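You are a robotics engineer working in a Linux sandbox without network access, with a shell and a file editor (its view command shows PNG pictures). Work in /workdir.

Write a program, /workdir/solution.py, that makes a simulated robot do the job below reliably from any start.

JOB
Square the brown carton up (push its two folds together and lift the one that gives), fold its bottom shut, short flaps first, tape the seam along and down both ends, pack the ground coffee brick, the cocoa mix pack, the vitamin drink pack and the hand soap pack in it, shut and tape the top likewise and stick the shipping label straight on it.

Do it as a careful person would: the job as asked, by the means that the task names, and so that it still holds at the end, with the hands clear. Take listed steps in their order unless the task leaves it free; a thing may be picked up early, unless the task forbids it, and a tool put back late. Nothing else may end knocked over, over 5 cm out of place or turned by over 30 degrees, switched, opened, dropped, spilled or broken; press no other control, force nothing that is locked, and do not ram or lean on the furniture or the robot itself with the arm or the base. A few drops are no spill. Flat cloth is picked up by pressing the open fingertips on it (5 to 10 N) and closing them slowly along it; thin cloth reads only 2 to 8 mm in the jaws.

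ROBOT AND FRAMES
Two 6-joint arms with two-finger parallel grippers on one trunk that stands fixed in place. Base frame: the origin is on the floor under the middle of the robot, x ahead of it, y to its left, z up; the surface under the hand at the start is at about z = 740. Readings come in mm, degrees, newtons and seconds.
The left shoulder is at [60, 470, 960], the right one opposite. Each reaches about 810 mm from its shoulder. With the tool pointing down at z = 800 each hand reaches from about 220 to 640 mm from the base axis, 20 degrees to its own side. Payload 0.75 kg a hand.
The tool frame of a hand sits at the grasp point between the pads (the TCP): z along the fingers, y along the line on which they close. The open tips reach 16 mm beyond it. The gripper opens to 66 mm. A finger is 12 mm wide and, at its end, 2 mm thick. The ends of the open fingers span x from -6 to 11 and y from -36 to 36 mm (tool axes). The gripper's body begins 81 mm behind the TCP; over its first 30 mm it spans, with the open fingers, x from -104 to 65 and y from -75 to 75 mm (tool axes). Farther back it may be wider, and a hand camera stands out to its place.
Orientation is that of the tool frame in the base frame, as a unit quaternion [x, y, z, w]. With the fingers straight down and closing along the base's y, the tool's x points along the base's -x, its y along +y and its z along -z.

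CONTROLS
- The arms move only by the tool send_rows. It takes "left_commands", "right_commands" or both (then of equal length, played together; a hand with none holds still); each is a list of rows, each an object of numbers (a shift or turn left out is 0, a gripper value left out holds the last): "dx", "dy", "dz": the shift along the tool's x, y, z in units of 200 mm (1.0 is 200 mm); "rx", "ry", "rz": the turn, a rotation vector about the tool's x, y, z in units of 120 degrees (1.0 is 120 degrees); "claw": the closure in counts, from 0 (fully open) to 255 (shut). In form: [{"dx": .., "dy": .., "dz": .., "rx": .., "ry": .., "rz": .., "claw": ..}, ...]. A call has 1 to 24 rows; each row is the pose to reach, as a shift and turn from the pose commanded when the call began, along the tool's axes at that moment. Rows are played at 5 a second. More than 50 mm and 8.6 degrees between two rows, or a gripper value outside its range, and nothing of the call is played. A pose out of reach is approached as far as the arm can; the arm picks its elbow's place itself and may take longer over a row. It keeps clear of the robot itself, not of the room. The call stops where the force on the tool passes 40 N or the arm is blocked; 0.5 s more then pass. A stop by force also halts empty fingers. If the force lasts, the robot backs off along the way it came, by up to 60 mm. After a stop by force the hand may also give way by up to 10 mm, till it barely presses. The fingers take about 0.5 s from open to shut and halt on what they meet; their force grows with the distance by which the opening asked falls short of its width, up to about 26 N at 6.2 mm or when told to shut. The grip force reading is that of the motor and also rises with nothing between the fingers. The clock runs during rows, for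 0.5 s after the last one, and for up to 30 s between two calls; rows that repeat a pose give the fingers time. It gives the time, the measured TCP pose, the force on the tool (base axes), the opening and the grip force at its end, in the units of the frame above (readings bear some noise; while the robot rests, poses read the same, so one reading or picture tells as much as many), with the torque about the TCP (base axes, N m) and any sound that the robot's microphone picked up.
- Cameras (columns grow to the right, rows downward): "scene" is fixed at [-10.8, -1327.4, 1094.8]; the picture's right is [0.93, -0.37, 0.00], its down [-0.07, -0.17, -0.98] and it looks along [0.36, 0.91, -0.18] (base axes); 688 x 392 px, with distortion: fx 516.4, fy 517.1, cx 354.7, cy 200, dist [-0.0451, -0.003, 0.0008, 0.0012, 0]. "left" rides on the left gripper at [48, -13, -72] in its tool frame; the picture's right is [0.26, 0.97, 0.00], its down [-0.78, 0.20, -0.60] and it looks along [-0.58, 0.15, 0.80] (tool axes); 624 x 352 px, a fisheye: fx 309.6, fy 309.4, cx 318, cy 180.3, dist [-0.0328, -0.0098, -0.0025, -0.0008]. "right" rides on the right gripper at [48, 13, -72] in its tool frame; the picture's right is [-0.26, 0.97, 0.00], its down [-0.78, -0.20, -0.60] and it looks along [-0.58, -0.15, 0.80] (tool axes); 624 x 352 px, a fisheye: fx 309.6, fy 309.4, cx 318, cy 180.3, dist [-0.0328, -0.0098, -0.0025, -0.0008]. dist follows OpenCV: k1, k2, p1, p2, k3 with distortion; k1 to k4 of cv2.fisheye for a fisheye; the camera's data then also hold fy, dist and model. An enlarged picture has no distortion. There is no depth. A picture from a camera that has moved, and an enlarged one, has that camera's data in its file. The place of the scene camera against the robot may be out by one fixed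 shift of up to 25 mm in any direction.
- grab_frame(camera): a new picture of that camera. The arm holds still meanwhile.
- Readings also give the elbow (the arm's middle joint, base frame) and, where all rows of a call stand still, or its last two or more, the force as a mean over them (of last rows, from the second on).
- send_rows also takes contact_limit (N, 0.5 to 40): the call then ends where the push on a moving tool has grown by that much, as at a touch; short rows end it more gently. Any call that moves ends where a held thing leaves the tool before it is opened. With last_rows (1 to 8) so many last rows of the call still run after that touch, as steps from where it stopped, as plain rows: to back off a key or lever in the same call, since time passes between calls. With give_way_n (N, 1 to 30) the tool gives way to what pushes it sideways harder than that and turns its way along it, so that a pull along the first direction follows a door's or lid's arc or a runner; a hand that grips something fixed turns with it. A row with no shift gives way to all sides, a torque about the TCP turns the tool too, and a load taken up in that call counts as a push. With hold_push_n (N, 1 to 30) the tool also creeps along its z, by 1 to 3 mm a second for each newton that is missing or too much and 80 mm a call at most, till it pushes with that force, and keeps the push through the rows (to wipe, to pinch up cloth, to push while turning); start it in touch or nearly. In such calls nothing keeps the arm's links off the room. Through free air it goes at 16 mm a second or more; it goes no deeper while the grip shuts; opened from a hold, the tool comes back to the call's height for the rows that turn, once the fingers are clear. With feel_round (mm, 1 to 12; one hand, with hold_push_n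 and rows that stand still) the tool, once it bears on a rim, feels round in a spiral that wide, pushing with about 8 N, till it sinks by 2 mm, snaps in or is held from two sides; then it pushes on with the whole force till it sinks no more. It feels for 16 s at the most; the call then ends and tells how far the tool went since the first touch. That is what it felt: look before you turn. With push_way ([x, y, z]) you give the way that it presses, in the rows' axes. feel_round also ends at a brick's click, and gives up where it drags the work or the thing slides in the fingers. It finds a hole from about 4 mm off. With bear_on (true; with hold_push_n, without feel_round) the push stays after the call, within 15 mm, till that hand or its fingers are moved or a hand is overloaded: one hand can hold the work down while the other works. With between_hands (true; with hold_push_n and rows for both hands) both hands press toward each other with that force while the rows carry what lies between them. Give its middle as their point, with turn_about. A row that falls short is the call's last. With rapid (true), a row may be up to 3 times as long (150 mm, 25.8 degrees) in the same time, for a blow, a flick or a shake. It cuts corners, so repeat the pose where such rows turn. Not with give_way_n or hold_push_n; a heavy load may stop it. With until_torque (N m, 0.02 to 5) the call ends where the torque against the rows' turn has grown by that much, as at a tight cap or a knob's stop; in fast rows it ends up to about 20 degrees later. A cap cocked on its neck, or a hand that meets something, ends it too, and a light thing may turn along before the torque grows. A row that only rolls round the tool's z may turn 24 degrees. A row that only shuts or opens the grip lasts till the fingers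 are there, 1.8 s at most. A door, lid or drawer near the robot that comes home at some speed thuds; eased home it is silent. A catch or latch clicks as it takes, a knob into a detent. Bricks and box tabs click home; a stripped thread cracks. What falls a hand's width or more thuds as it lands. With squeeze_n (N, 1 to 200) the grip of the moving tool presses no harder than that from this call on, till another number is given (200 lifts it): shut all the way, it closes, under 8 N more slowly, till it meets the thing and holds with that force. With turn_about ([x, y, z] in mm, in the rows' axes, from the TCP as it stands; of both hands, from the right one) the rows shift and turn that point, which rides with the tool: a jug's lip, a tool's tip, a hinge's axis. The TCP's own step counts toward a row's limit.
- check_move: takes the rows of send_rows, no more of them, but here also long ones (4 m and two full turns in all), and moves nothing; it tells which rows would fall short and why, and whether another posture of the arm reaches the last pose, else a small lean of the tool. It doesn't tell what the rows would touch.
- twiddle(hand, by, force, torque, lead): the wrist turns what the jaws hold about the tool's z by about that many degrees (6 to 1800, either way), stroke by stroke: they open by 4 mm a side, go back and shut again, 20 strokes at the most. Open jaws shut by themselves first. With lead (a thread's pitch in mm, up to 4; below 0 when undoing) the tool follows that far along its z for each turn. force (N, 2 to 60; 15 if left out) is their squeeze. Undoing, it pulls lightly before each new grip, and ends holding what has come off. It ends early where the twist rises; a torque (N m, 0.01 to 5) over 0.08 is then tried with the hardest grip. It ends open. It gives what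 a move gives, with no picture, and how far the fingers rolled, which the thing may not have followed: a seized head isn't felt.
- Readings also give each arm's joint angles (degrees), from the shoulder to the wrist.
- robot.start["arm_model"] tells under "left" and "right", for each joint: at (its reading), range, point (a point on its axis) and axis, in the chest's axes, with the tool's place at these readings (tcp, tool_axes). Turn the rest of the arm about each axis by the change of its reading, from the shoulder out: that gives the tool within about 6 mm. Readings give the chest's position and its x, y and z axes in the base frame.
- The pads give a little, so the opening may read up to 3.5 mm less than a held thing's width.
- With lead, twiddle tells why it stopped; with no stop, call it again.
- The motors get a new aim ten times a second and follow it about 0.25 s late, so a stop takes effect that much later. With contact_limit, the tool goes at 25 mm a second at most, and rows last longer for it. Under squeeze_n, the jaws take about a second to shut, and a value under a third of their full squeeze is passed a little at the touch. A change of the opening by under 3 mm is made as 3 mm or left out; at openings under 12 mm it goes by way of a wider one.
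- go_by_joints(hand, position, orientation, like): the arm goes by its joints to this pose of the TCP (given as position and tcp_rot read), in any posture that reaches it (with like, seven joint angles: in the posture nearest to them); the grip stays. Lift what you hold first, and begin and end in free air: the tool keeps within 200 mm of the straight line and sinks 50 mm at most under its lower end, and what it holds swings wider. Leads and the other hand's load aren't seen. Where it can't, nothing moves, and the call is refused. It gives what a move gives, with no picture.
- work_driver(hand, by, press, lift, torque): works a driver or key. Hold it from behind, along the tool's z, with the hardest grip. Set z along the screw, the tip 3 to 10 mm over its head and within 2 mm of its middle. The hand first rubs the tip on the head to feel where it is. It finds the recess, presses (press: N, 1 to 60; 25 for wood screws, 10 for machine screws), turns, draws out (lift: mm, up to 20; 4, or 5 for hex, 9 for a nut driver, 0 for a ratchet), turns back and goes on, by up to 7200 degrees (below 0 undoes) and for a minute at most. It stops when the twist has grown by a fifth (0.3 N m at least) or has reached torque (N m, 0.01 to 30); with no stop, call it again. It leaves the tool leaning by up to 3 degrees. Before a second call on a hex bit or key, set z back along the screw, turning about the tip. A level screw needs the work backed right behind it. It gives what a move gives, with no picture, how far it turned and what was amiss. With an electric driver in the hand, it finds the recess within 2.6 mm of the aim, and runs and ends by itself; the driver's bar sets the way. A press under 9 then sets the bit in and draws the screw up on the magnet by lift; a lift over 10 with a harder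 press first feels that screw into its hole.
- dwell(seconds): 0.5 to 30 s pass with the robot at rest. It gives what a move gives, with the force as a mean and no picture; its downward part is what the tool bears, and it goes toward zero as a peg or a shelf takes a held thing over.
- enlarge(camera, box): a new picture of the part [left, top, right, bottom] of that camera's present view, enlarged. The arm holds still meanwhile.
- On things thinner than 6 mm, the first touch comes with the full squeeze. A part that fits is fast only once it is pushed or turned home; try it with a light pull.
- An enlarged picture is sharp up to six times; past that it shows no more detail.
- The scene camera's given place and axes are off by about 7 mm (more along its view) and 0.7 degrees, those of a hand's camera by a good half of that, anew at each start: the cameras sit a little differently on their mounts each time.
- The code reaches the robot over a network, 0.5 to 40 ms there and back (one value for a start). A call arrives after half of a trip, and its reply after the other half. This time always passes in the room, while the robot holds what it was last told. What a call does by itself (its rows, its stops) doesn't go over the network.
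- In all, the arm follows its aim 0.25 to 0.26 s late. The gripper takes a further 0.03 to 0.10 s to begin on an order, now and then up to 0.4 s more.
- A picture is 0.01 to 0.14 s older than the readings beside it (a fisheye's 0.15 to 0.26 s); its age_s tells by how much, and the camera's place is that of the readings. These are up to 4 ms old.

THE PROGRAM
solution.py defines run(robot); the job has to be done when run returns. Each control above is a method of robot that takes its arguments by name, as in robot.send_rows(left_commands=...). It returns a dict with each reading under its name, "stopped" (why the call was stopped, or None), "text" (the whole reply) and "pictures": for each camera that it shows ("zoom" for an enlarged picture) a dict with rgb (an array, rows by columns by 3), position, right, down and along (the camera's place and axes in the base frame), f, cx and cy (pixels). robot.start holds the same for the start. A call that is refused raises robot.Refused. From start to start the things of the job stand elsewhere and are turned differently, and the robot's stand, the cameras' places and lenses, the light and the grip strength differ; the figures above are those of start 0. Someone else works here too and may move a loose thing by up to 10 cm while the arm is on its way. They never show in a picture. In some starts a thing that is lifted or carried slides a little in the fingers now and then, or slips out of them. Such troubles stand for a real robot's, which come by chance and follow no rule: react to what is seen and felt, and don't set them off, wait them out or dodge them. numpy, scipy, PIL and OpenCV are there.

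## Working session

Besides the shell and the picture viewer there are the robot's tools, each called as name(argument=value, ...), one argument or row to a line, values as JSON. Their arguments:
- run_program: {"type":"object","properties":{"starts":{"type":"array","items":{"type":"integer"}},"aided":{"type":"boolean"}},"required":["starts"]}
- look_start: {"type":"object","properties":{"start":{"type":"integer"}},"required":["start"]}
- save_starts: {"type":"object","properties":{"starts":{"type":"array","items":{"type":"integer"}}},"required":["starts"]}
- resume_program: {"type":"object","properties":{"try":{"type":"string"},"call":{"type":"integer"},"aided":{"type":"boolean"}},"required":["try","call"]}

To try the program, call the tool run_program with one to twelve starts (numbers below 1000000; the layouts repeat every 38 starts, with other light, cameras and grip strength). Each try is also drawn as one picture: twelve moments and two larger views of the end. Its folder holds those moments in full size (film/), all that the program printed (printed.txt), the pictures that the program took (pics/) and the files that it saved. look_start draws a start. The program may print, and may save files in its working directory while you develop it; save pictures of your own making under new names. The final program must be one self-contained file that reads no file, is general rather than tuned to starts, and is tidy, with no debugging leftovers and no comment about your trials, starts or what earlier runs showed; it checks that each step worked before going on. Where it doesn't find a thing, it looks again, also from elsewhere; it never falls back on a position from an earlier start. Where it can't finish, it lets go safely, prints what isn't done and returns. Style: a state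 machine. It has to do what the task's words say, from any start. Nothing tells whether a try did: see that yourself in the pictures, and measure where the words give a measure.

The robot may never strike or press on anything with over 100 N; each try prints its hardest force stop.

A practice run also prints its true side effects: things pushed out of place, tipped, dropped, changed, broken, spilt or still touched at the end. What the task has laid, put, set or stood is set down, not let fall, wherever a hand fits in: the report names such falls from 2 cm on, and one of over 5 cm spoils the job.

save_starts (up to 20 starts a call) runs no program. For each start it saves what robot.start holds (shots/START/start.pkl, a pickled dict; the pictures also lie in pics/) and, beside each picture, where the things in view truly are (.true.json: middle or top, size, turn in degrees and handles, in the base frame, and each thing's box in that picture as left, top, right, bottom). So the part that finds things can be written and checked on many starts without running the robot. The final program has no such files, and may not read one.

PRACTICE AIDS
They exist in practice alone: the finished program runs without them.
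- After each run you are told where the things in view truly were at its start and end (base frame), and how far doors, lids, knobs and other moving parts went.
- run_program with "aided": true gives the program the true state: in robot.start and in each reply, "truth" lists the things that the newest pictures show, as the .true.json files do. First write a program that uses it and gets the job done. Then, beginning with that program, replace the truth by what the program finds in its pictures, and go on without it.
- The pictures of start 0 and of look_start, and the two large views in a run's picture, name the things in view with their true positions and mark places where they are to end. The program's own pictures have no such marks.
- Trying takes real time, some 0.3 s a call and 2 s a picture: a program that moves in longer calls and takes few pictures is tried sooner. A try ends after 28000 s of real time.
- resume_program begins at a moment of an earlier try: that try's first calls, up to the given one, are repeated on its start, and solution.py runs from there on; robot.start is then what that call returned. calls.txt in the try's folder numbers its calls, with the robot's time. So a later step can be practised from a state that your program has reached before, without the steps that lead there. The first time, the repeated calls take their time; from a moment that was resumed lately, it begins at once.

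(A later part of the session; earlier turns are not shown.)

```bash
cd /workdir; ls -R runs/002_start0 | head -60; cat runs/002_start0/calls.txt; python3 - <<'E'
from PIL import Image
import glob
fs=sorted(glob.glob('runs/002_start0/pics/*zoom*.png'))
print(fs)
ims=[Image.open(f) for f in fs]
print([i.size for i in ims])
E
cat > sheet.py <<'E'
import sys
from PIL import Image, ImageDraw
def sheet(fs,out,cols=3,scale=1.0,label=True):
    ims=[Image.open(f).convert('RGB') for f in fs]
    ims=[i.resize((int(i.width*scale),int(i.height*scale)),Image.LANCZOS) if scale!=1 else i for i in ims]
    w=max(i.width for i in ims);h=max(i.height for i in ims)
    rows=(len(ims)+cols-1)//cols
    S=Image.new('RGB',(w*cols,h*rows))
    for k,(i,f) in enumerate(zip(ims,fs)):
        if label: ImageDraw.Draw(i).text((3,3),'/'.join(f.split('/')[-3:]),fill=(0,255,0))
        S.paste(i,((k%cols)*w,(k//cols)*h))
    S.save(out)
if __name__=='__main__':
    sheet(sys.argv[4:],sys.argv[1],int(sys.argv[2]),float(sys.argv[3]))
E
python3 sheet.py pics/s.png 3 1 runs/002_start0/pics/*zoom*.png
```

```text
runs/002_start0:
calls.txt
film
film.png
pics
printed.txt
solution.py

runs/002_start0/film:
00_0s.png
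01_0s.png
02_0s.png
03_0s.png
04_0s.png
05_0s.png
06_0s.png
07_0s.png
08_0s.png
09_0s.png
10_0s.png
11_0s.png

runs/002_start0/pics:
000_left.json
000_left.png
000_right.json
000_right.png
000_scene.json
000_scene.png
001_zoom.json
001_zoom.png
002_zoom.json
002_zoom.png
003_zoom.json
003_zoom.png
004_zoom.json
004_zoom.png
005_zoom.json
005_zoom.png
006_zoom.json
006_zoom.png
007_zoom.json
007_zoom.png
008_zoom.json
008_zoom.png
009_zoom.json
009_zoom.png
1 0.0 s enlarge
2 0.1 s enlarge
3 0.1 s enlarge
4 0.1 s enlarge
5 0.1 s enlarge
6 0.2 s enlarge
7 0.2 s enlarge
8 0.2 s enlarge
9 0.3 s enlarge
['runs/002_start0/pics/001_zoom.png', 'runs/002_start0/pics/002_zoom.png', 'runs/002_start0/pics/003_zoom.png', 'runs/002_start0/pics/004_zoom.png', 'runs/002_start0/pics/005_zoom.png', 'runs/002_start0/pics/006_zoom.png', 'runs/002_start0/pics/007_zoom.png', 'runs/002_start0/pics/008_zoom.png', 'runs/002_start0/pics/009_zoom.png']
[(688, 389), (688, 389), (688, 389), (688, 389), (688, 389), (688, 389), (624, 624), (624, 624), (624, 624)]
```

View /workdir/pics/s.png

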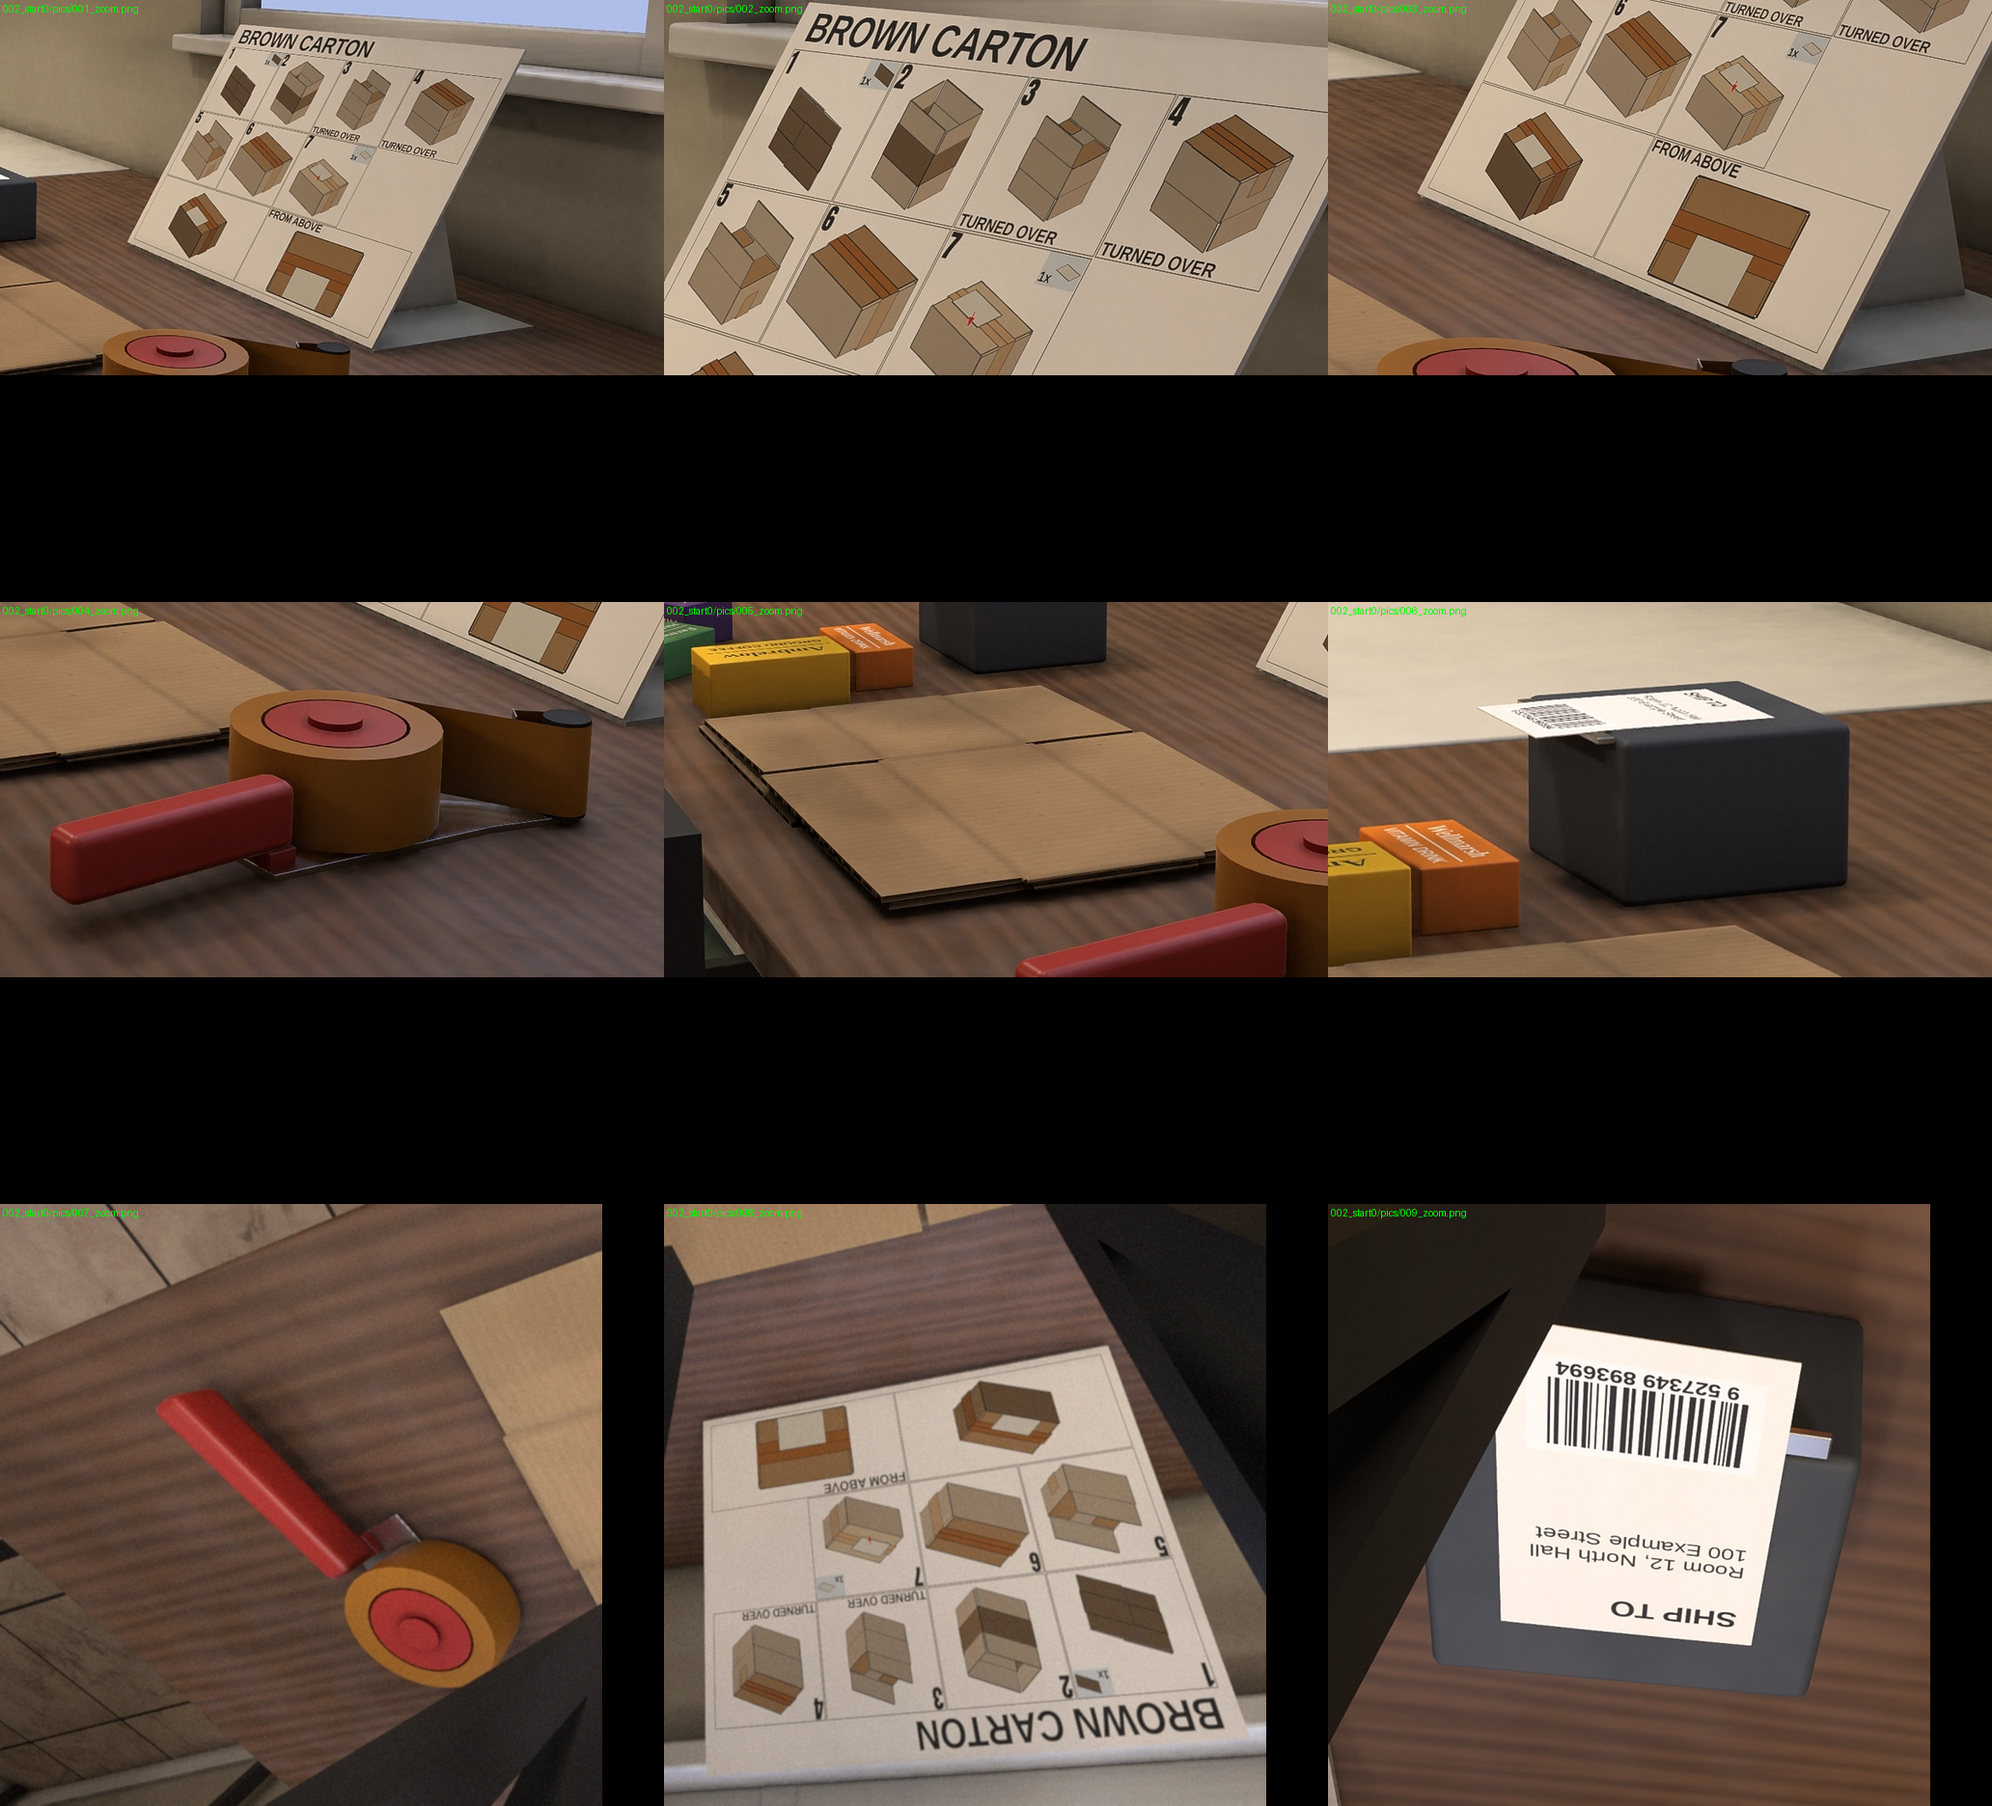

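```bash
cd /workdir && cat > solution.py <<'E'
import time, os, numpy as np
def run(robot):
    print(os.getcwd(), os.listdir('.'))
    t=time.time()
    r=robot.send_rows(right_commands=[{'dz':0.05*i} for i in range(1,11)])
    print(time.time()-t, list(r.keys()), list(r['pictures'].keys()), type(r['pictures']))
    print(r['text'])
    t=time.time()
    r=robot.send_rows(right_commands=[{'dz':-0.05*i} for i in range(1,11)])
    print(time.time()-t, list(r.keys()), list(r['pictures'].keys()))
    print(r['truth'] if 'truth' in r else None)
    t=time.time()
    r=robot.check_move(right_commands=[{'dz':0.5},{'dx':-3}])
    print(time.time()-t, r)
    t=time.time()
    r=robot.dwell(seconds=0.5)
    print(time.time()-t, r)
    t=time.time()
    r=robot.grab_frame(camera='right')
    print(time.time()-t, r.keys(), r['text'])
    t=time.time()
    r=robot.go_by_joints(hand='right',position=[400,-500,950],orientation=[0,1,0,0])
    print(time.time()-t, r)
    print(dir(robot))
E
python3 sheet.py pics/s.png 3 0.8 shots/13/pics/000_scene.png shots/13/pics/000_right.png shots/14/pics/000_scene.png shots/15/pics/000_scene.png shots/16/pics/000_scene.png shots/17/pics/000_scene.png
```

```text
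(no output)
```

run_program(
  starts=[0],
  aided=true,
)

```text
start 0: the program ran to its end; ended at 8 s after 6 calls; force stops 0; side effects: none; picture: runs/003_start0/film.png
truly, at the start (base frame, mm): brown carton middle [420.0, -235.0, 742.0], turned -90.0 degrees; ground coffee brick middle [357.0, -82.0, 760.0], turned -180.0 degrees; brown carton inside top [375.0, -235.0, 818.0], turned -90.0 degrees; cocoa mix pack middle [340.0, 152.0, 758.0], turned -61.0 degrees; vitamin drink pack middle [445.0, -30.0, 755.0], turned -90.0 degrees; hand soap pack middle [308.0, 38.0, 755.0], turned -145.0 degrees; shipping label middle [545.0, 0.0, 815.0], turned -90.0 degrees; label feeder middle [571.0, 0.0, 777.0], turned -90.0 degrees; brown carton back wall middle [420.0, -385.0, 751.0], turned to 178.0 degrees (shut 90.0, open 0.0); brown carton back bottom flap middle [331.0, -385.0, 751.0], turned to 0.0 degrees (shut 90.0, open 0.0); brown carton front bottom flap middle [331.0, -235.0, 742.0], turned to 0.0 degrees (shut 90.0, open 0.0); brown carton left wall middle [420.0, -200.0, 748.0], turned to 2.0 degrees (shut 90.0, open 0.0); brown carton left bottom flap middle [335.0, -200.0, 748.0], turned to 0.0 degrees (shut 90.0, open 0.0); brown carton right wall middle [420.0, -420.0, 744.0], turned to 2.0 degrees (shut 90.0, open 0.0); brown carton right bottom flap middle [335.0, -420.0, 744.0], turned to -0.0 degrees (shut 90.0, open 0.0); brown carton back top flap middle [509.0, -385.0, 751.0], turned to 0.0 degrees (shut 90.0, open 0.0)
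truly, at the end (base frame, mm): brown carton middle [420.0, -235.0, 742.0], turned -90.0 degrees; ground coffee brick middle [357.0, -82.0, 760.0], turned -180.0 degrees; brown carton inside top [375.0, -235.0, 818.0], turned -90.0 degrees; cocoa mix pack middle [340.0, 152.0, 758.0], turned -61.0 degrees; vitamin drink pack middle [445.0, -30.0, 755.0], turned -90.0 degrees; hand soap pack middle [308.0, 38.0, 755.0], turned -145.0 degrees; shipping label middle [545.0, 0.0, 815.0], turned -90.0 degrees; brown carton right wall middle [420.0, -420.0, 744.0], turned to 2.0 degrees (shut 90.0, open 0.0); red tape gun middle [439.0, -626.0, 769.0], turned 10.0 degrees; brown carton right bottom flap middle [335.0, -420.0, 744.0], turned to -0.0 degrees (shut 90.0, open 0.0); brown carton back wall middle [420.0, -385.0, 751.0], turned to 178.0 degrees (shut 90.0, open 0.0); brown carton back bottom flap middle [331.0, -385.0, 751.0], turned to 0.0 degrees (shut 90.0, open 0.0); brown carton back top flap middle [509.0, -385.0, 751.0], turned to 0.0 degrees (shut 90.0, open 0.0); label feeder middle [571.0, 0.0, 777.0], turned -90.0 degrees; brown carton front bottom flap middle [331.0, -235.0, 742.0], turned to 0.0 degrees (shut 90.0, open 0.0); brown carton left bottom flap middle [335.0, -200.0, 748.0], turned to 0.0 degrees (shut 90.0, open 0.0)
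truly, parts that move: brown carton back wall turns from 90 (shut) to 0 (open) degrees: 178 at the start, 178 to 178 on the way, 178 at the end; brown carton back bottom flap turns from 90 (shut) to 0 (open) degrees: 0 at the start, 0 to 0 on the way, 0 at the end; brown carton front bottom flap turns from 90 (shut) to 0 (open) degrees: 0 at the start, 0 to 0 on the way, 0 at the end; brown carton left wall turns from 90 (shut) to 0 (open) degrees: 2 at the start, 2 to 2 on the way, 2 at the end; brown carton left bottom flap turns from 90 (shut) to 0 (open) degrees: 0 at the start, 0 to 0 on the way, 0 at the end; brown carton right wall turns from 90 (shut) to 0 (open) degrees: 2 at the start, 2 to 2 on the way, 2 at the end; brown carton right bottom flap turns from 90 (shut) to 0 (open) degrees: -0 at the start, -0 to -0 on the way, -0 at the end; brown carton back top flap turns from 90 (shut) to 0 (open) degrees: 0 at the start, 0 to 0 on the way, 0 at the end
 'tilt': 0, 'foot_top_z': [740.0, 770.0]}, {'name': 'shipping label', 'centre': [545.0, 0.0, 815.0], 'size': [76.0, 114.0, 0.0], 'yaw': -90.0, 'tilt': 0, 'foot_top_z': [814.0, 816.0]}, {'name': 'brown carton right wall', 'centre': [420.0, -420.0, 744.0], 'moves': 'turns', 'axis': [-1.0, 0.0, 0.0], 'pivot': [420.0, -345.0, 743.0], 'now': 2.0, 'shut_open': [90.0, 0.0]}, {'name': 'red tape gun', 'centre': [439.0, -626.0, 769.0], 'size': [307.0, 125.0, 58.0], 'yaw': 10.0, 'tilt': 0, 'foot_top_z': [740.0, 798.0], 'handles': [[350.0, -659.0, 769.0]]}, {'name': 'brown carton right bottom flap', 'centre': [335.0, -420.0, 744.0], 'handles': [[305.0, -396.0, 744.0]], 'moves': 'turns', 'axis': [0.0, 1.0, -0.03], 'pivot': [373.0, -420.0, 744.0], 'now': -0.0, 'shut_open': [90.0, 0.0]}, {'name': 'brown carton back wall',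 'centre': [420.0, -385.0, 751.0], 'moves': 'turns', 'axis': [-1.0, 0.0, 0.0], 'pivot': [420.0, -495.0, 749.0], 'now': 178.0, 'shut_open': [90.0, 0.0]}, {'name': 'brown carton back bottom flap', 'centre': [331.0, -385.0, 751.0], 'handles': [[301.0, -421.0, 751.0]], 'moves': 'turns', 'axis': [0.0, -1.0, 0.0], 'pivot': [369.0, -385.0, 751.0], 'now': 0.0, 'shut_open': [90.0, 0.0]}, {'name': 'brown carton back top flap', 'centre': [509.0, -385.0, 751.0], 'handles': [[539.0, -385.0, 751.0]], 'moves': 'turns', 'axis': [0.0, 1.0, 0.0], 'pivot': [471.0, -385.0, 751.0], 'now': 0.0, 'shut_open': [90.0, 0.0]}, {'name': 'label feeder', 'centre': [571.0, 0.0, 777.0], 'size': [120.0, 118.0, 75.0], 'yaw': -90.0, 'tilt': 0, 'foot_top_z': [740.0, 815.0]}, {'name': 'brown carton front bottom flap', 'centre': [331.0, -235.0, 742.0], 'handles': [[301.0, -199.0, 742.0]], 'moves': 'turns', 'axis': [0.0, 1.0, 0.0], 'pivot': [369.0, -235.0, 742.0], 'now': 0.0, 'shut_open': [90.0, 0.0]}, {'name': 'brown carton left bottom flap', 'centre': [335.0, -200.0, 748.0], 'handles': [[305.0, -224.0, 749.0]], 'moves': 'turns', 'axis': [0.0, -1.0, 0.03], 'pivot': [373.0, -200.0, 748.0], 'now': 0.0, 'shut_open': [90.0, 0.0]}], 'pictures': {}}
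['Refused', '__class__', '__delattr__', '__dict__', '__dir__', '__doc__', '__eq__', '__firstlineno__', '__format__', '__ge__', '__getattr__', '__getattribute__', '__getstate__', '__gt__', '__hash__', '__init__', '__init_subclass__', '__le__', '__lt__', '__module__', '__ne__', '__new__', '__reduce__', '__reduce_ex__', '__repr__', '__setattr__', '__sizeof__', '__static_attributes__', '__str__', '__subclasshook__', '__weakref__', '_answer', '_n', 'start']
```

View /workdir/pics/s.png

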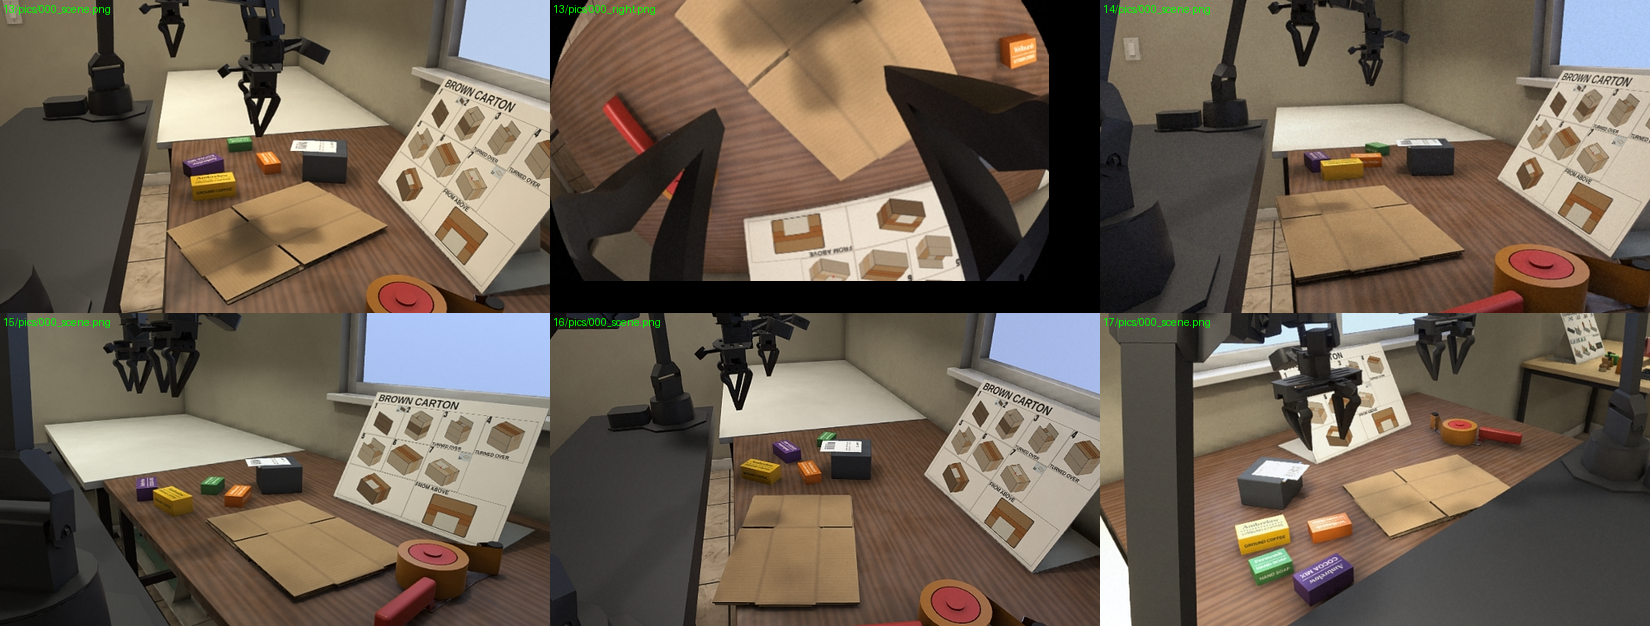

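```bash
cd /workdir; cut -c1-1500 runs/003_start0/printed.txt; cat runs/003_start0/calls.txt; ls runs/003_start0 runs/003_start0/pics
```

```text
/workdir/runs/003_start0 ['.link', 'solution.py', 'printed.txt', 'pics']
1.1236457824707031 ['stopped', 'text', 'clock', 'left_position', 'left_tcp_rot', 'left_wrist_force', 'left_ft_torque', 'left_grip_width', 'left_grip_force', 'left_joint angles', 'left_elbow', 'right_position', 'right_tcp_rot', 'right_wrist_force', 'right_ft_torque', 'right_grip_width', 'right_grip_force', 'right_joint angles', 'right_elbow', "right joints allow a turn about the tool's z of", 'chest position', 'chest axes', 'truth', 'pictures'] [] <class 'dict'>
clock: 2.6
left_position: [351.8, 38.3, 989.8]
left_tcp_rot: [0.001, 1.0, 0.007, -0.004]
left_wrist_force: [-0.4, 0.2, -0.4]
left_ft_torque: [0.0, -0.03, 0.03]
left_grip_width: 65.9
left_grip_force: 0.1
left_joint angles: [55.9, 36.2, 0.0, 49.6, 0.0, 95.2, 55.8]
left_elbow: [185.9, 284.1, 1167.0]
right_position: [379.2, -289.0, 979.7]
right_tcp_rot: [-0.001, 1.0, 0.001, 0.002]
right_wrist_force: [0.0, 1.0, 3.2]
right_ft_torque: [-0.04, 0.13, -0.01]
right_grip_width: 65.9
right_grip_force: 0.2
right_joint angles: [29.5, 3.3, 0.0, 101.6, 0.0, 75.0, 29.4]
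right_elbow: [127.1, -431.9, 1256.0]
right joints allow a turn about the tool's z of: [140.0, -200.0]
chest position: [-0.1, 0.0, 960.0]
chest axes: [[1.0, 0.0, 0.0], [0.0, 1.0, 0.0], [0.0, 0.0, 1.0]]
1.1281628608703613 ['stopped', 'text', 'clock', 'left_position', 'left_tcp_rot', 'left_wrist_force', 'left_ft_torque', 'left_grip_width', 'left_grip_force', 'left_joint angles', 'left_elbow', 'right_position', 'right_tcp_rot', 'right_wrist_force', 'right_ft_torque', 'right_grip_width', 'right_grip_force', 'right_joint angles', 'right_elbow', "right joints allow a turn about the tool's z of", 'chest position', 'chest axes', 'truth', 'pictures'] []
[{'name': 'brown carton', 'centre': [420.0, -235.0, 742.0], 'size': [220.0, 101.0, 4.0], 'yaw': -90.0, 'tilt': 0, 'foot_top_z': [740.0, 743.0]}, {'name': 'ground coffee brick', 'centre': [357.0, -82.0, 760.0], 'size': [100.0, 52.0, 40.0], 'yaw': -180.0, 'tilt': 0, 'foot_top_z': [740.0, 780.0]}, {'name': 'brown carton inside', 'top': [375.0, -235.0, 818.0], 'size': [208.0, 138.0], 'yaw': -90.0}, {'name': 'cocoa mix pack', 'centre': [340.0, 152.0, 758.0], 'size': [95.0, 52.0, 36.0], 'yaw': -61.0, 'tilt': 0, 'foot_top_z': [740.0, 776.0]}, {'name': 'vitamin drink pack', 'centre': [445.0, -30.0, 755.0], 'size': [85.0, 45.0, 30.0], 'yaw': -90.0, 'tilt': 0, 'foot_top_z': [740.0, 770.0]}, {'name': 'hand soap pack', 'centre': [308.0, 38.0, 755.0], 'size': [70.0, 45.0, 30.0], 'yaw': -145.0, 'tilt': 0, 'foot_top_z': [740.0, 770.0]}, {'name': 'shipping label', 'centre': [545.0, 0.0, 815.0], 'size': [76.0, 114.0, 0.0], 'yaw': -90.0, 'tilt': 0, 'foot_top_z': [814.0, 816.0]}, {'name': 'label feeder', 'centre': [571.0, 0.0, 777.0], 'size': [120.0, 118.0, 75.0], 'yaw': -90.0, 'tilt': 0, 'foot_top_z': [740.0, 815.0]}, {'name': 'brown carton back wall',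 'centre': [420.0, -385.0, 751.0], 'moves': 'turns', 'axis': [-1.0, 0.0, 0.0], 'pivot': [420.0, -495.0, 749.0], 'now': 178.0, 'shut_open': [90.0, 0.0]}, {'name': 'brown carton left wall', 'centre': [420.0, -200.0, 748.0], 'moves': 'turns', 'axis': [-1.0, 0.0, 0.0], 'pivot': [420.0, -275.0, 749.0], 'now': 2.0, 'shut_open': [90.0, 0.0]}, {'name': '
0.34633469581604004 {'stopped': None, 'text': 'right hand would fall short: row 2 (row 2: the arm is stretched; short by 403.0 mm and 0.0 degrees; no clear posture reaches the last pose from here)', 'right hand would fall short': 'row 2 (row 2: the arm is stretched; short by 403.0 mm and 0.0 degrees; no clear posture reaches the last pose from here)', 'truth': [{'name': 'brown carton', 'centre': [420.0, -235.0, 742.0], 'size': [220.0, 101.0, 4.0], 'yaw': -90.0, 'tilt': 0, 'foot_top_z': [740.0, 743.0]}, {'name': 'ground coffee brick', 'centre': [357.0, -82.0, 760.0], 'size': [100.0, 52.0, 40.0], 'yaw': -180.0, 'tilt': 0, 'foot_top_z': [740.0, 780.0]}, {'name': 'brown carton inside', 'top': [375.0, -235.0, 818.0], 'size': [208.0, 138.0], 'yaw': -90.0}, {'name': 'cocoa mix pack', 'centre': [340.0, 152.0, 758.0], 'size': [95.0, 52.0, 36.0], 'yaw': -61.0, 'tilt': 0, 'foot_top_z': [740.0, 776.0]}, {'name': 'vitamin drink pack', 'centre': [445.0, -30.0, 755.0], 'size': [85.0, 45.0, 30.0], 'yaw': -90.0, 'tilt': 0, 'foot_top_z': [740.0, 770.0]}, {'name': 'hand soap pack', 'centre': [308.0, 38.0, 755.0], 'size': [70.0, 45.0, 30.0], 'yaw': -145.0, 'tilt': 0, 'foot_top_z': [740.0, 770.0]}, {'name': 'shipping label', 'centre': [545.0, 0.0, 815.0], 'size': [76.0, 114.0, 0.0], 'yaw': -90.0, 'tilt': 0, 'foot_top_z': [814.0, 816.0]}, {'name': 'label feeder', 'centre': [571.0, 0.0, 777.0], 'size': [120.0, 118.0, 75.0], 'yaw': -90.0, 'tilt': 0, 'foot_top_z':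 [740.0, 815.0]}, {'name': 'brown car
0.44628357887268066 {'stopped': None, 'text': 'clock: 6.1\nleft_position: [351.9, 38.3, 990.1]\nleft_tcp_rot: [0.001, 1.0, 0.006, -0.004]\nleft_wrist_force: [-0.2, -0.1, 0.1]\nleft_mean force: [-0.08, 0.26, -0.58]\nleft_ft_torque: [0.0, 0.0, 0.0]\nleft_grip_width: 65.9\nleft_grip_force: 0.0\nleft_joint angles: [55.9, 36.1, 0.0, 49.6, 0.0, 95.2, 55.8]\nleft_elbow: [185.9, 284.1, 1167.0]\nright_position: [380.7, -288.0, 1062.0]\nright_tcp_rot: [-0.001, 1.0, -0.008, -0.014]\nright_wrist_force: [-0.1, -0.2, -2.4]\nright_mean force: [0.05, 0.14, -2.67]\nright_ft_torque: [0.07, -0.1, 0.03]\nright_grip_width: 65.9\nright_grip_force: 0.0\nright_joint angles: [29.6, 3.1, 0.0, 85.9, 0.0, 92.9, 29.4]\nright_elbow: [126.1, -433.1, 1255.9]\nchest position: [-0.1, 0.0, 960.0]\nchest axes: [[1.0, 0.0, 0.0], [0.0, 1.0, 0.0], [0.0, 0.0, 1.0]]', 'clock': 6.1, 'left_position': [351.9, 38.3, 990.1], 'left_tcp_rot': [0.001, 1.0, 0.006, -0.004], 'left_wrist_force': [-0.2, -0.1, 0.1], 'left_mean force': [-0.08, 0.26, -0.58], 'left_ft_torque': [0.0, 0.0, 0.0], 'left_grip_width': 65.9, 'left_grip_force': 0.0, 'left_joint angles': [55.9, 36.1, 0.0, 49.6, 0.0, 95.2, 55.8], 'left_elbow': [185.9, 284.1, 1167.0], 'right_position': [380.7, -288.0, 1062.0], 'right_tcp_rot': [-0.001, 1.0, -0.008, -0.014], 'right_wrist_force': [-0.1, -0.2, -2.4], 'right_mean force': [0.05, 0.14, -2.67], 'right_ft_torque': [0.07, -0.1, 0.03], 'right_grip_width': 65.9, 'right_grip_force': 0.0, 'right_joint angles': [29.6, 3.1, 
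0.7619154453277588 dict_keys(['stopped', 'text', 'taken', 'truth', 'pictures']) taken
0.7616496086120605 {'stopped': None, 'text': 'clock: 7.5\nleft_position: [352.0, 38.2, 990.2]\nleft_tcp_rot: [0.001, 1.0, 0.006, -0.004]\nleft_wrist_force: [-0.3, -0.5, -0.8]\nleft_ft_torque: [0.01, -0.03, 0.01]\nleft_grip_width: 65.9\nleft_grip_force: 0.0\nleft_joint angles: [55.9, 36.1, 0.0, 49.5, 0.0, 95.2, 55.8]\nleft_elbow: [185.9, 284.1, 1167.0]\nright_position: [399.1, -498.3, 939.4]\nright_tcp_rot: [-0.002, 1.0, 0.0, -0.017]\nright_wrist_force: [5.0, -1.0, 0.3]\nright_ft_torque: [0.03, 0.11, -0.01]\nright_grip_width: 65.9\nright_grip_force: 0.0\nright_joint angles: [-4.7, 2.3, 0.0, 110.9, -0.2, 68.8, -4.8]\nright_elbow: [130.9, -476.0, 1257.1]\nchest position: [-0.1, 0.0, 960.0]\nchest axes: [[1.0, 0.0, 0.0], [0.0, 1.0, 0.0], [0.0, 0.0, 1.0]]', 'clock': 7.5, 'left_position': [352.0, 38.2, 990.2], 'left_tcp_rot': [0.001, 1.0, 0.006, -0.004], 'left_wrist_force': [-0.3, -0.5, -0.8], 'left_ft_torque': [0.01, -0.03, 0.01], 'left_grip_width': 65.9, 'left_grip_force': 0.0, 'left_joint angles': [55.9, 36.1, 0.0, 49.5, 0.0, 95.2, 55.8], 'left_elbow': [185.9, 284.1, 1167.0], 'right_position': [399.1, -498.3, 939.4], 'right_tcp_rot': [-0.002, 1.0, 0.0, -0.017], 'right_wrist_force': [5.0, -1.0, 0.3], 'right_ft_torque': [0.03, 0.11, -0.01], 'right_grip_width': 65.9, 'right_grip_force': 0.0, 'right_joint angles': [-4.7, 2.3, 0.0, 110.9, -0.2, 68.8, -4.8], 'right_elbow': [130.9, -476.0, 1257.1], 'chest position': [-0.1, 0.0, 960.0], 'chest axes': [[1.0, 0.0, 0.0], [0.0, 1.0, 0.0], [
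['Refused', '__class__', '__delattr__', '__dict__', '__dir__', '__doc__', '__eq__', '__firstlineno__', '__format__', '__ge__', '__getattr__', '__getattribute__', '__getstate__', '__gt__', '__hash__', '__init__', '__init_subclass__', '__le__', '__lt__', '__module__', '__ne__', '__new__', '__reduce__', '__reduce_ex__', '__repr__', '__setattr__', '__sizeof__', '__static_attributes__', '__str__', '__subclasshook__', '__weakref__', '_answer', '_n', 'start']
1 2.6 s send_rows
2 5.1 s send_rows
3 5.1 s check_move
4 6.1 s dwell
5 6.1 s grab_frame
6 7.5 s go_by_joints
runs/003_start0:
calls.txt
film
film.png
pics
printed.txt
solution.py

runs/003_start0/pics:
000_left.json
000_left.png
000_right.json
000_right.png
000_scene.json
000_scene.png
006_right.json
006_right.png
```

```bash
mkdir -p /workdir/dev && cd /workdir && cat > dev/kin.py <<'E'
import numpy as np
from scipy.spatial.transform import Rotation as Rot
X,Y,Z=np.eye(3)
def unit(v):
    v=np.asarray(v,float); return v/np.linalg.norm(v)
def rot(axis,deg): return Rot.from_rotvec(unit(axis)*np.radians(deg)).as_matrix()
def T(p=(0,0,0),R=None):
    M=np.eye(4); M[:3,3]=p
    if R is not None: M[:3,:3]=R
    return M
def inv(M):
    return T(-M[:3,:3].T@M[:3,3],M[:3,:3].T)
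def ap(M,p): return np.asarray(p,float)@M[:3,:3].T+M[:3,3]
def aim(z,y):
    z=unit(z); y=np.asarray(y,float); y=unit(y-z*(y@z)); return np.column_stack([np.cross(y,z),y,z])
def aimx(z,x):
    z=unit(z); x=np.asarray(x,float); x=unit(x-z*(x@z)); return np.column_stack([x,np.cross(z,x),z])
DOWN=aim(-Z,Y)
def rv(R): return np.degrees(Rot.from_matrix(R).as_rotvec())
def ang(R): return float(np.linalg.norm(rv(R)))
def lerp(A,B,t):
    r=Rot.from_matrix(A[:3,:3].T@B[:3,:3]).as_rotvec()
    return T(A[:3,3]+(B[:3,3]-A[:3,3])*t,A[:3,:3]@Rot.from_rotvec(r*t).as_matrix())
def shift(M,d): return T(M[:3,3]+np.asarray(d,float),M[:3,:3])
def about(M,p,axis,deg):
    R=rot(axis,deg); p=np.asarray(p,float); return T(p+R@(M[:3,3]-p),R@M[:3,:3])
SH={'left':np.array([60,470,960.]),'right':np.array([60,-470,960.])}
SG={'left':-1,'right':1}
LIM=np.array([[-175,175],[-104,70],[2,178],[-175,175],[-105,126],[-175,175]],float)
F0=np.array([[0,0,1],[0,1,0],[-1,0,0.]])   # tool axes in the wrist frame (x forward)
def fk(side,q,all=False):
    s=SG[side]
    R0=rot(Z,s*q[0]); R1=R0@rot(Y,q[1]); e=SH[side]+R1@[60,0,300.]
    R2=R1@rot(Y,q[2]-90); w=e+R2@[300.,0,0]
    R=R2@rot(X,s*q[3])@rot(Y,q[4])@rot(X,s*q[5])
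    M=T(w+R@[200.,0,0],R@F0)
    return (M,e,w) if all else M
def ik(side,M):
    """both wrist solutions; None if out of reach"""
    s=SG[side]; w=M[:3,3]-200*M[:3,2]-SH[side]
    q0=np.degrees(np.arctan2(w[1],w[0])); r=np.hypot(w[0],w[1]); d=np.hypot(r,w[2])
    L1=np.hypot(60,300);L2=300
    if d>L1+L2-0.01 or d<30: return []
    a=np.degrees(np.arccos((L1**2+d*d-L2**2)/(2*L1*d))); b=np.degrees(np.arccos((L1**2+L2**2-d*d)/(2*L1*L2)))
    off=np.degrees(np.arctan2(60,300))
    q1=90-np.degrees(np.arctan2(w[2],r))-a-off; q2=180-b+off
    Rw=(rot(Z,q0)@rot(Y,q1+q2-90)).T@M[:3,:3]@F0.T
    q4=np.degrees(np.arccos(np.clip(Rw[0,0],-1,1)))
    q3=np.degrees(np.arctan2(Rw[1,0],-Rw[2,0])); q5=np.degrees(np.arctan2(Rw[0,1],Rw[0,2]))
    wr=lambda a:(a+180)%360-180
    return [np.array([s*q0,q1,q2,s*q3,q4,s*q5]),np.array([s*q0,q1,q2,s*wr(q3+180),-q4,s*wr(q5+180)])]
def margin(q): return float(np.min(np.minimum(q-LIM[:,0],LIM[:,1]-q)))
E
cat > dev/lib.py <<'E'
import sys,os,pickle,time,json
from kin import *
from PIL import Image
np.set_printoptions(precision=1,suppress=True,linewidth=160)
SIDES=('left','right')
def pose_of(r,s): return T(r[s+'_position'],Rot.from_quat(r[s+'_tcp_rot']).as_matrix())
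class Bot:
    def __init__(s,robot,resume=None):
        s.robot=robot; s.r=robot.start; s.n=0; s.mem={}; s.hist={}; s.truth={}
        if resume:
            h=pickle.load(open(f'/workdir/runs/{resume[0]}/hist.pkl','rb'))
            s.hist={k:v for k,v in h.items() if k<=resume[1]}
            st=pickle.loads(pickle.dumps(h[resume[1]])); s.cmd=st['cmd']; s.claw=st['claw']; s.mem=st['mem']; s.n=resume[1]; s.r=st['r']; s.truth=st['truth']
        else:
            s.cmd={k:pose_of(s.r,k) for k in SIDES}; s.claw={k:0 for k in SIDES}
            for t in s.r.get('truth',[]): s.truth[t['name']]=t
    def call(s,name,**kw):
        r=getattr(s.robot,name)(**kw); s.n+=1
        if 'clock' in r: s.r={k:v for k,v in r.items() if k not in('pictures','truth')}
        for t in r.get('truth',[]): s.truth[t['name']]=t
        s.fresh=set(t['name'] for t in r.get('truth',[]))
        return r
    def save(s):
        s.hist[s.n]=pickle.loads(pickle.dumps(dict(cmd=s.cmd,claw=s.claw,mem=s.mem,r=s.r,truth=s.truth)))
        pickle.dump(s.hist,open('hist.pkl','wb'))
    def pose(s,k): return pose_of(s.r,k)
    def force(s,k): return np.array(s.r.get(k+'_mean force',s.r[k+'_wrist_force']))
    def q(s,k): return np.delete(np.array(s.r[k+'_joint angles']),2)
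    def width(s,k): return s.r[k+'_grip_width']
    def rows(s,paths,claws={},**kw):
        """paths: side -> list of poses, one a row"""
        n=max(len(p) for p in paths.values())
        for i in range(0,n,24):
            a={}
            for k,P in paths.items():
                I=inv(s.cmd[k]); rows=[]
                for j in range(i,min(n,i+24)):
                    D=I@P[min(j,len(P)-1)]; d=D[:3,3]/200; r=rv(D[:3,:3])/120
                    row=dict(dx=d[0],dy=d[1],dz=d[2],rx=r[0],ry=r[1],rz=r[2])
                    if k in claws:
                        c=claws[k]; c=c[min(j,len(c)-1)] if hasattr(c,'__len__') else c
                        row['claw']=s.claw[k]=c
                    rows.append({a:float(b) for a,b in row.items()})
                a[k+'_commands']=rows
            r=s.call('send_rows',**a,**kw)
            for k,P in paths.items():
                s.cmd[k]=P[min(min(n,i+24)-1,len(P)-1)].copy()
                if r['stopped']: s.cmd[k]=s.pose(k)
            s.save()
            extra=[l for l in r['text'].split('\n') if not l.startswith(('left_','right_','chest','clock')) and 'joints allow' not in l]
            if extra or r['stopped']: print('   !',s.n,r['stopped'],extra)
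            if r['stopped']: break
        return r
    def move(s,left=None,right=None,v=30,w=7,hold=0,claws={},**kw):
        """through waypoints (equal numbers for both hands), v mm and w degrees a row"""
        W={k:(p if isinstance(p,list) else [p]) for k,p in (('left',left),('right',right)) if p is not None}
        m=max(len(p) for p in W.values()); paths={k:[] for k in W}; cur={k:s.cmd[k] for k in W}
        for i in range(m):
            nx={k:W[k][min(i,len(W[k])-1)] for k in W}
            n=max(1,*[int(np.ceil(max(np.linalg.norm(nx[k][:3,3]-cur[k][:3,3])/v,ang(cur[k][:3,:3].T@nx[k][:3,:3])/w)-1e-6)) for k in W])
            for k in W: paths[k]+=[lerp(cur[k],nx[k],(j+1)/n) for j in range(n)]
            cur=nx
        for k in W: paths[k]+=[cur[k]]*hold
        return s.rows(paths,claws,**kw)
    def grip(s,k,c,n=1,**kw): return s.rows({k:[s.cmd[k]]*n},{k:c},**kw)
    def joints(s,k,M,like=None):
        kw={} if like is None else dict(like=[float(x) for x in np.insert(like,2,0)])
        r=s.call('go_by_joints',hand=k,position=M[:3,3].tolist(),orientation=Rot.from_matrix(M[:3,:3]).as_quat().tolist(),**kw)
        s.cmd[k]=M.copy(); s.save()
        if r['stopped']: print('  ! joints',r['stopped'])
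        return r
    def settle(s,k,M,n=2,tol=1.5):
        for i in range(n):
            P=s.pose(k); d=M[:3,3]-P[:3,3]; dR=M[:3,:3]@P[:3,:3].T
            if np.linalg.norm(d)<tol and ang(dR)<0.7: break
            s.move(**{k:T(s.cmd[k][:3,3]+d,dR@s.cmd[k][:3,:3])})
    def dwell(s,t=0.5):
        r=s.call('dwell',seconds=t); s.save(); return r
    def pic(s,cam,box=None,name=None):
        r=s.call('grab_frame',camera=cam) if box is None else s.call('enlarge',camera=cam,box=[int(b) for b in box])
        s.save(); p=list(r['pictures'].values())[0]
        if name: Image.fromarray(p['rgb']).save(f'v_{s.n:03d}_{name}.png')
        return p
    def zoom(s,pt,size=500,name='z'):
        """scene camera, enlarged round a point"""
        c=s.mem.get('scene')
        if c is None: c=s.mem['scene']={k:v for k,v in s.pic('scene').items() if k!='rgb'}
        d=np.asarray(pt,float)-c['position']; z=d@c['along']; u=c['cx']+c['f']*(d@c['right'])/z; v=c['cy']+c['f']*(d@c['down'])/z
        w=min(343,size*c['f']/z/2); h=w*392/688
        u=np.clip(u,w,688-w); v=np.clip(v,h,392-h)
        return s.pic('scene',[u-w,v-h,u+w,v+h],name)
    def show(s,tag='',sides=SIDES):
        print(f'[{s.n}] t={s.r["clock"]} {tag}')
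        for k in sides:
            P=s.pose(k); print(f'    {k[0]}: p',P[:3,3],'lag',P[:3,3]-s.cmd[k][:3,3],rv(P[:3,:3]@s.cmd[k][:3,:3].T),'F',s.force(k),'w',s.width(k),'q',np.round(s.q(k)).astype(int))
    def carton(s):
        t=s.truth; c=t.get('brown carton',{}); 
        print('    carton',c.get('centre'),'yaw',c.get('yaw'),'tilt',c.get('tilt'),' '.join(f"{n[13:].replace(' bottom flap','B').replace(' top flap','T').replace(' wall','W')}={v['now']:.0f}{'' if n in s.fresh else '?'}" for n,v in sorted(t.items()) if 'now' in v))
    def thing(s,n):
        t=s.truth.get(n,{}); print('   ',n,'' if n in s.fresh else '(old)',{k:v for k,v in t.items() if k not in('name','box')})
E
cat > solution.py <<'E'
import sys
sys.path.insert(0,'/workdir/dev')
def run(robot):
    import exp
    exp.run(robot)
E
cd dev && python3 - <<'E'
from kin import *
np.set_printoptions(precision=3,suppress=True)
for s,q in (('left',[55.93,36.15,49.16,0.03,95.49,55.76]),('right',[29.61,1.92,85.4,-0.06,93.24,29.41])):
    M=fk(s,q); print(M, ik(s,M))
E
cat > exp.py <<'E'
from lib import *
def cam_pose(side,pos,along,down):
    # tool pose that puts the hand camera at pos looking along
    sg=1 if side=='right' else -1
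    C=T([48,13*sg,-72],aim([-0.58,-0.15*sg,0.80],[-0.78,-0.2*sg,-0.6]))
    return T(pos,aim(along,down))@inv(C)
def run(robot):
    b=Bot(robot)
    b.move(right=T([400,-520,1000],DOWN)); b.pic('right'); b.thing('red tape gun')
    g=np.array(b.truth['red tape gun']['centre'])
    for i,(off,al,dn) in enumerate([((0,0,260),-Z,X),((90,20,170),-Z,X),((-20,0,170),[0.8,0.1,-1],X),((80,150,150),[0.2,-1,-1],[1,0,0]),((80,-130,150),[0.2,1,-1],[1,0,0])]):
        M=cam_pose('right',g+off,al,dn); print(ik('right',M))
        b.move(right=M); b.show('view',['right']); b.pic('right',name='gun'); b.pic('right',[200,0,440,200],name='gunz')
E
```

```text
[[ -1.      0.003  -0.008 352.129]
 [  0.003   1.      0.011  37.854]
 [  0.008   0.011  -1.    991.397]
 [  0.      0.      0.      1.   ]] [array([55.93, 36.15, 49.16,  0.03, 95.49, 55.76]), array([  55.93,   36.15,   49.16, -179.97,  -95.49, -124.24])]
[[  -1.      -0.003   -0.008  379.815]
 [  -0.003    1.      -0.006 -288.486]
 [   0.008   -0.006   -1.    1071.858]
 [   0.       0.       0.       1.   ]] [array([29.61,  1.92, 85.4 , -0.06, 93.24, 29.41]), array([  29.61,    1.92,   85.4 ,  179.94,  -93.24, -150.59])]
```

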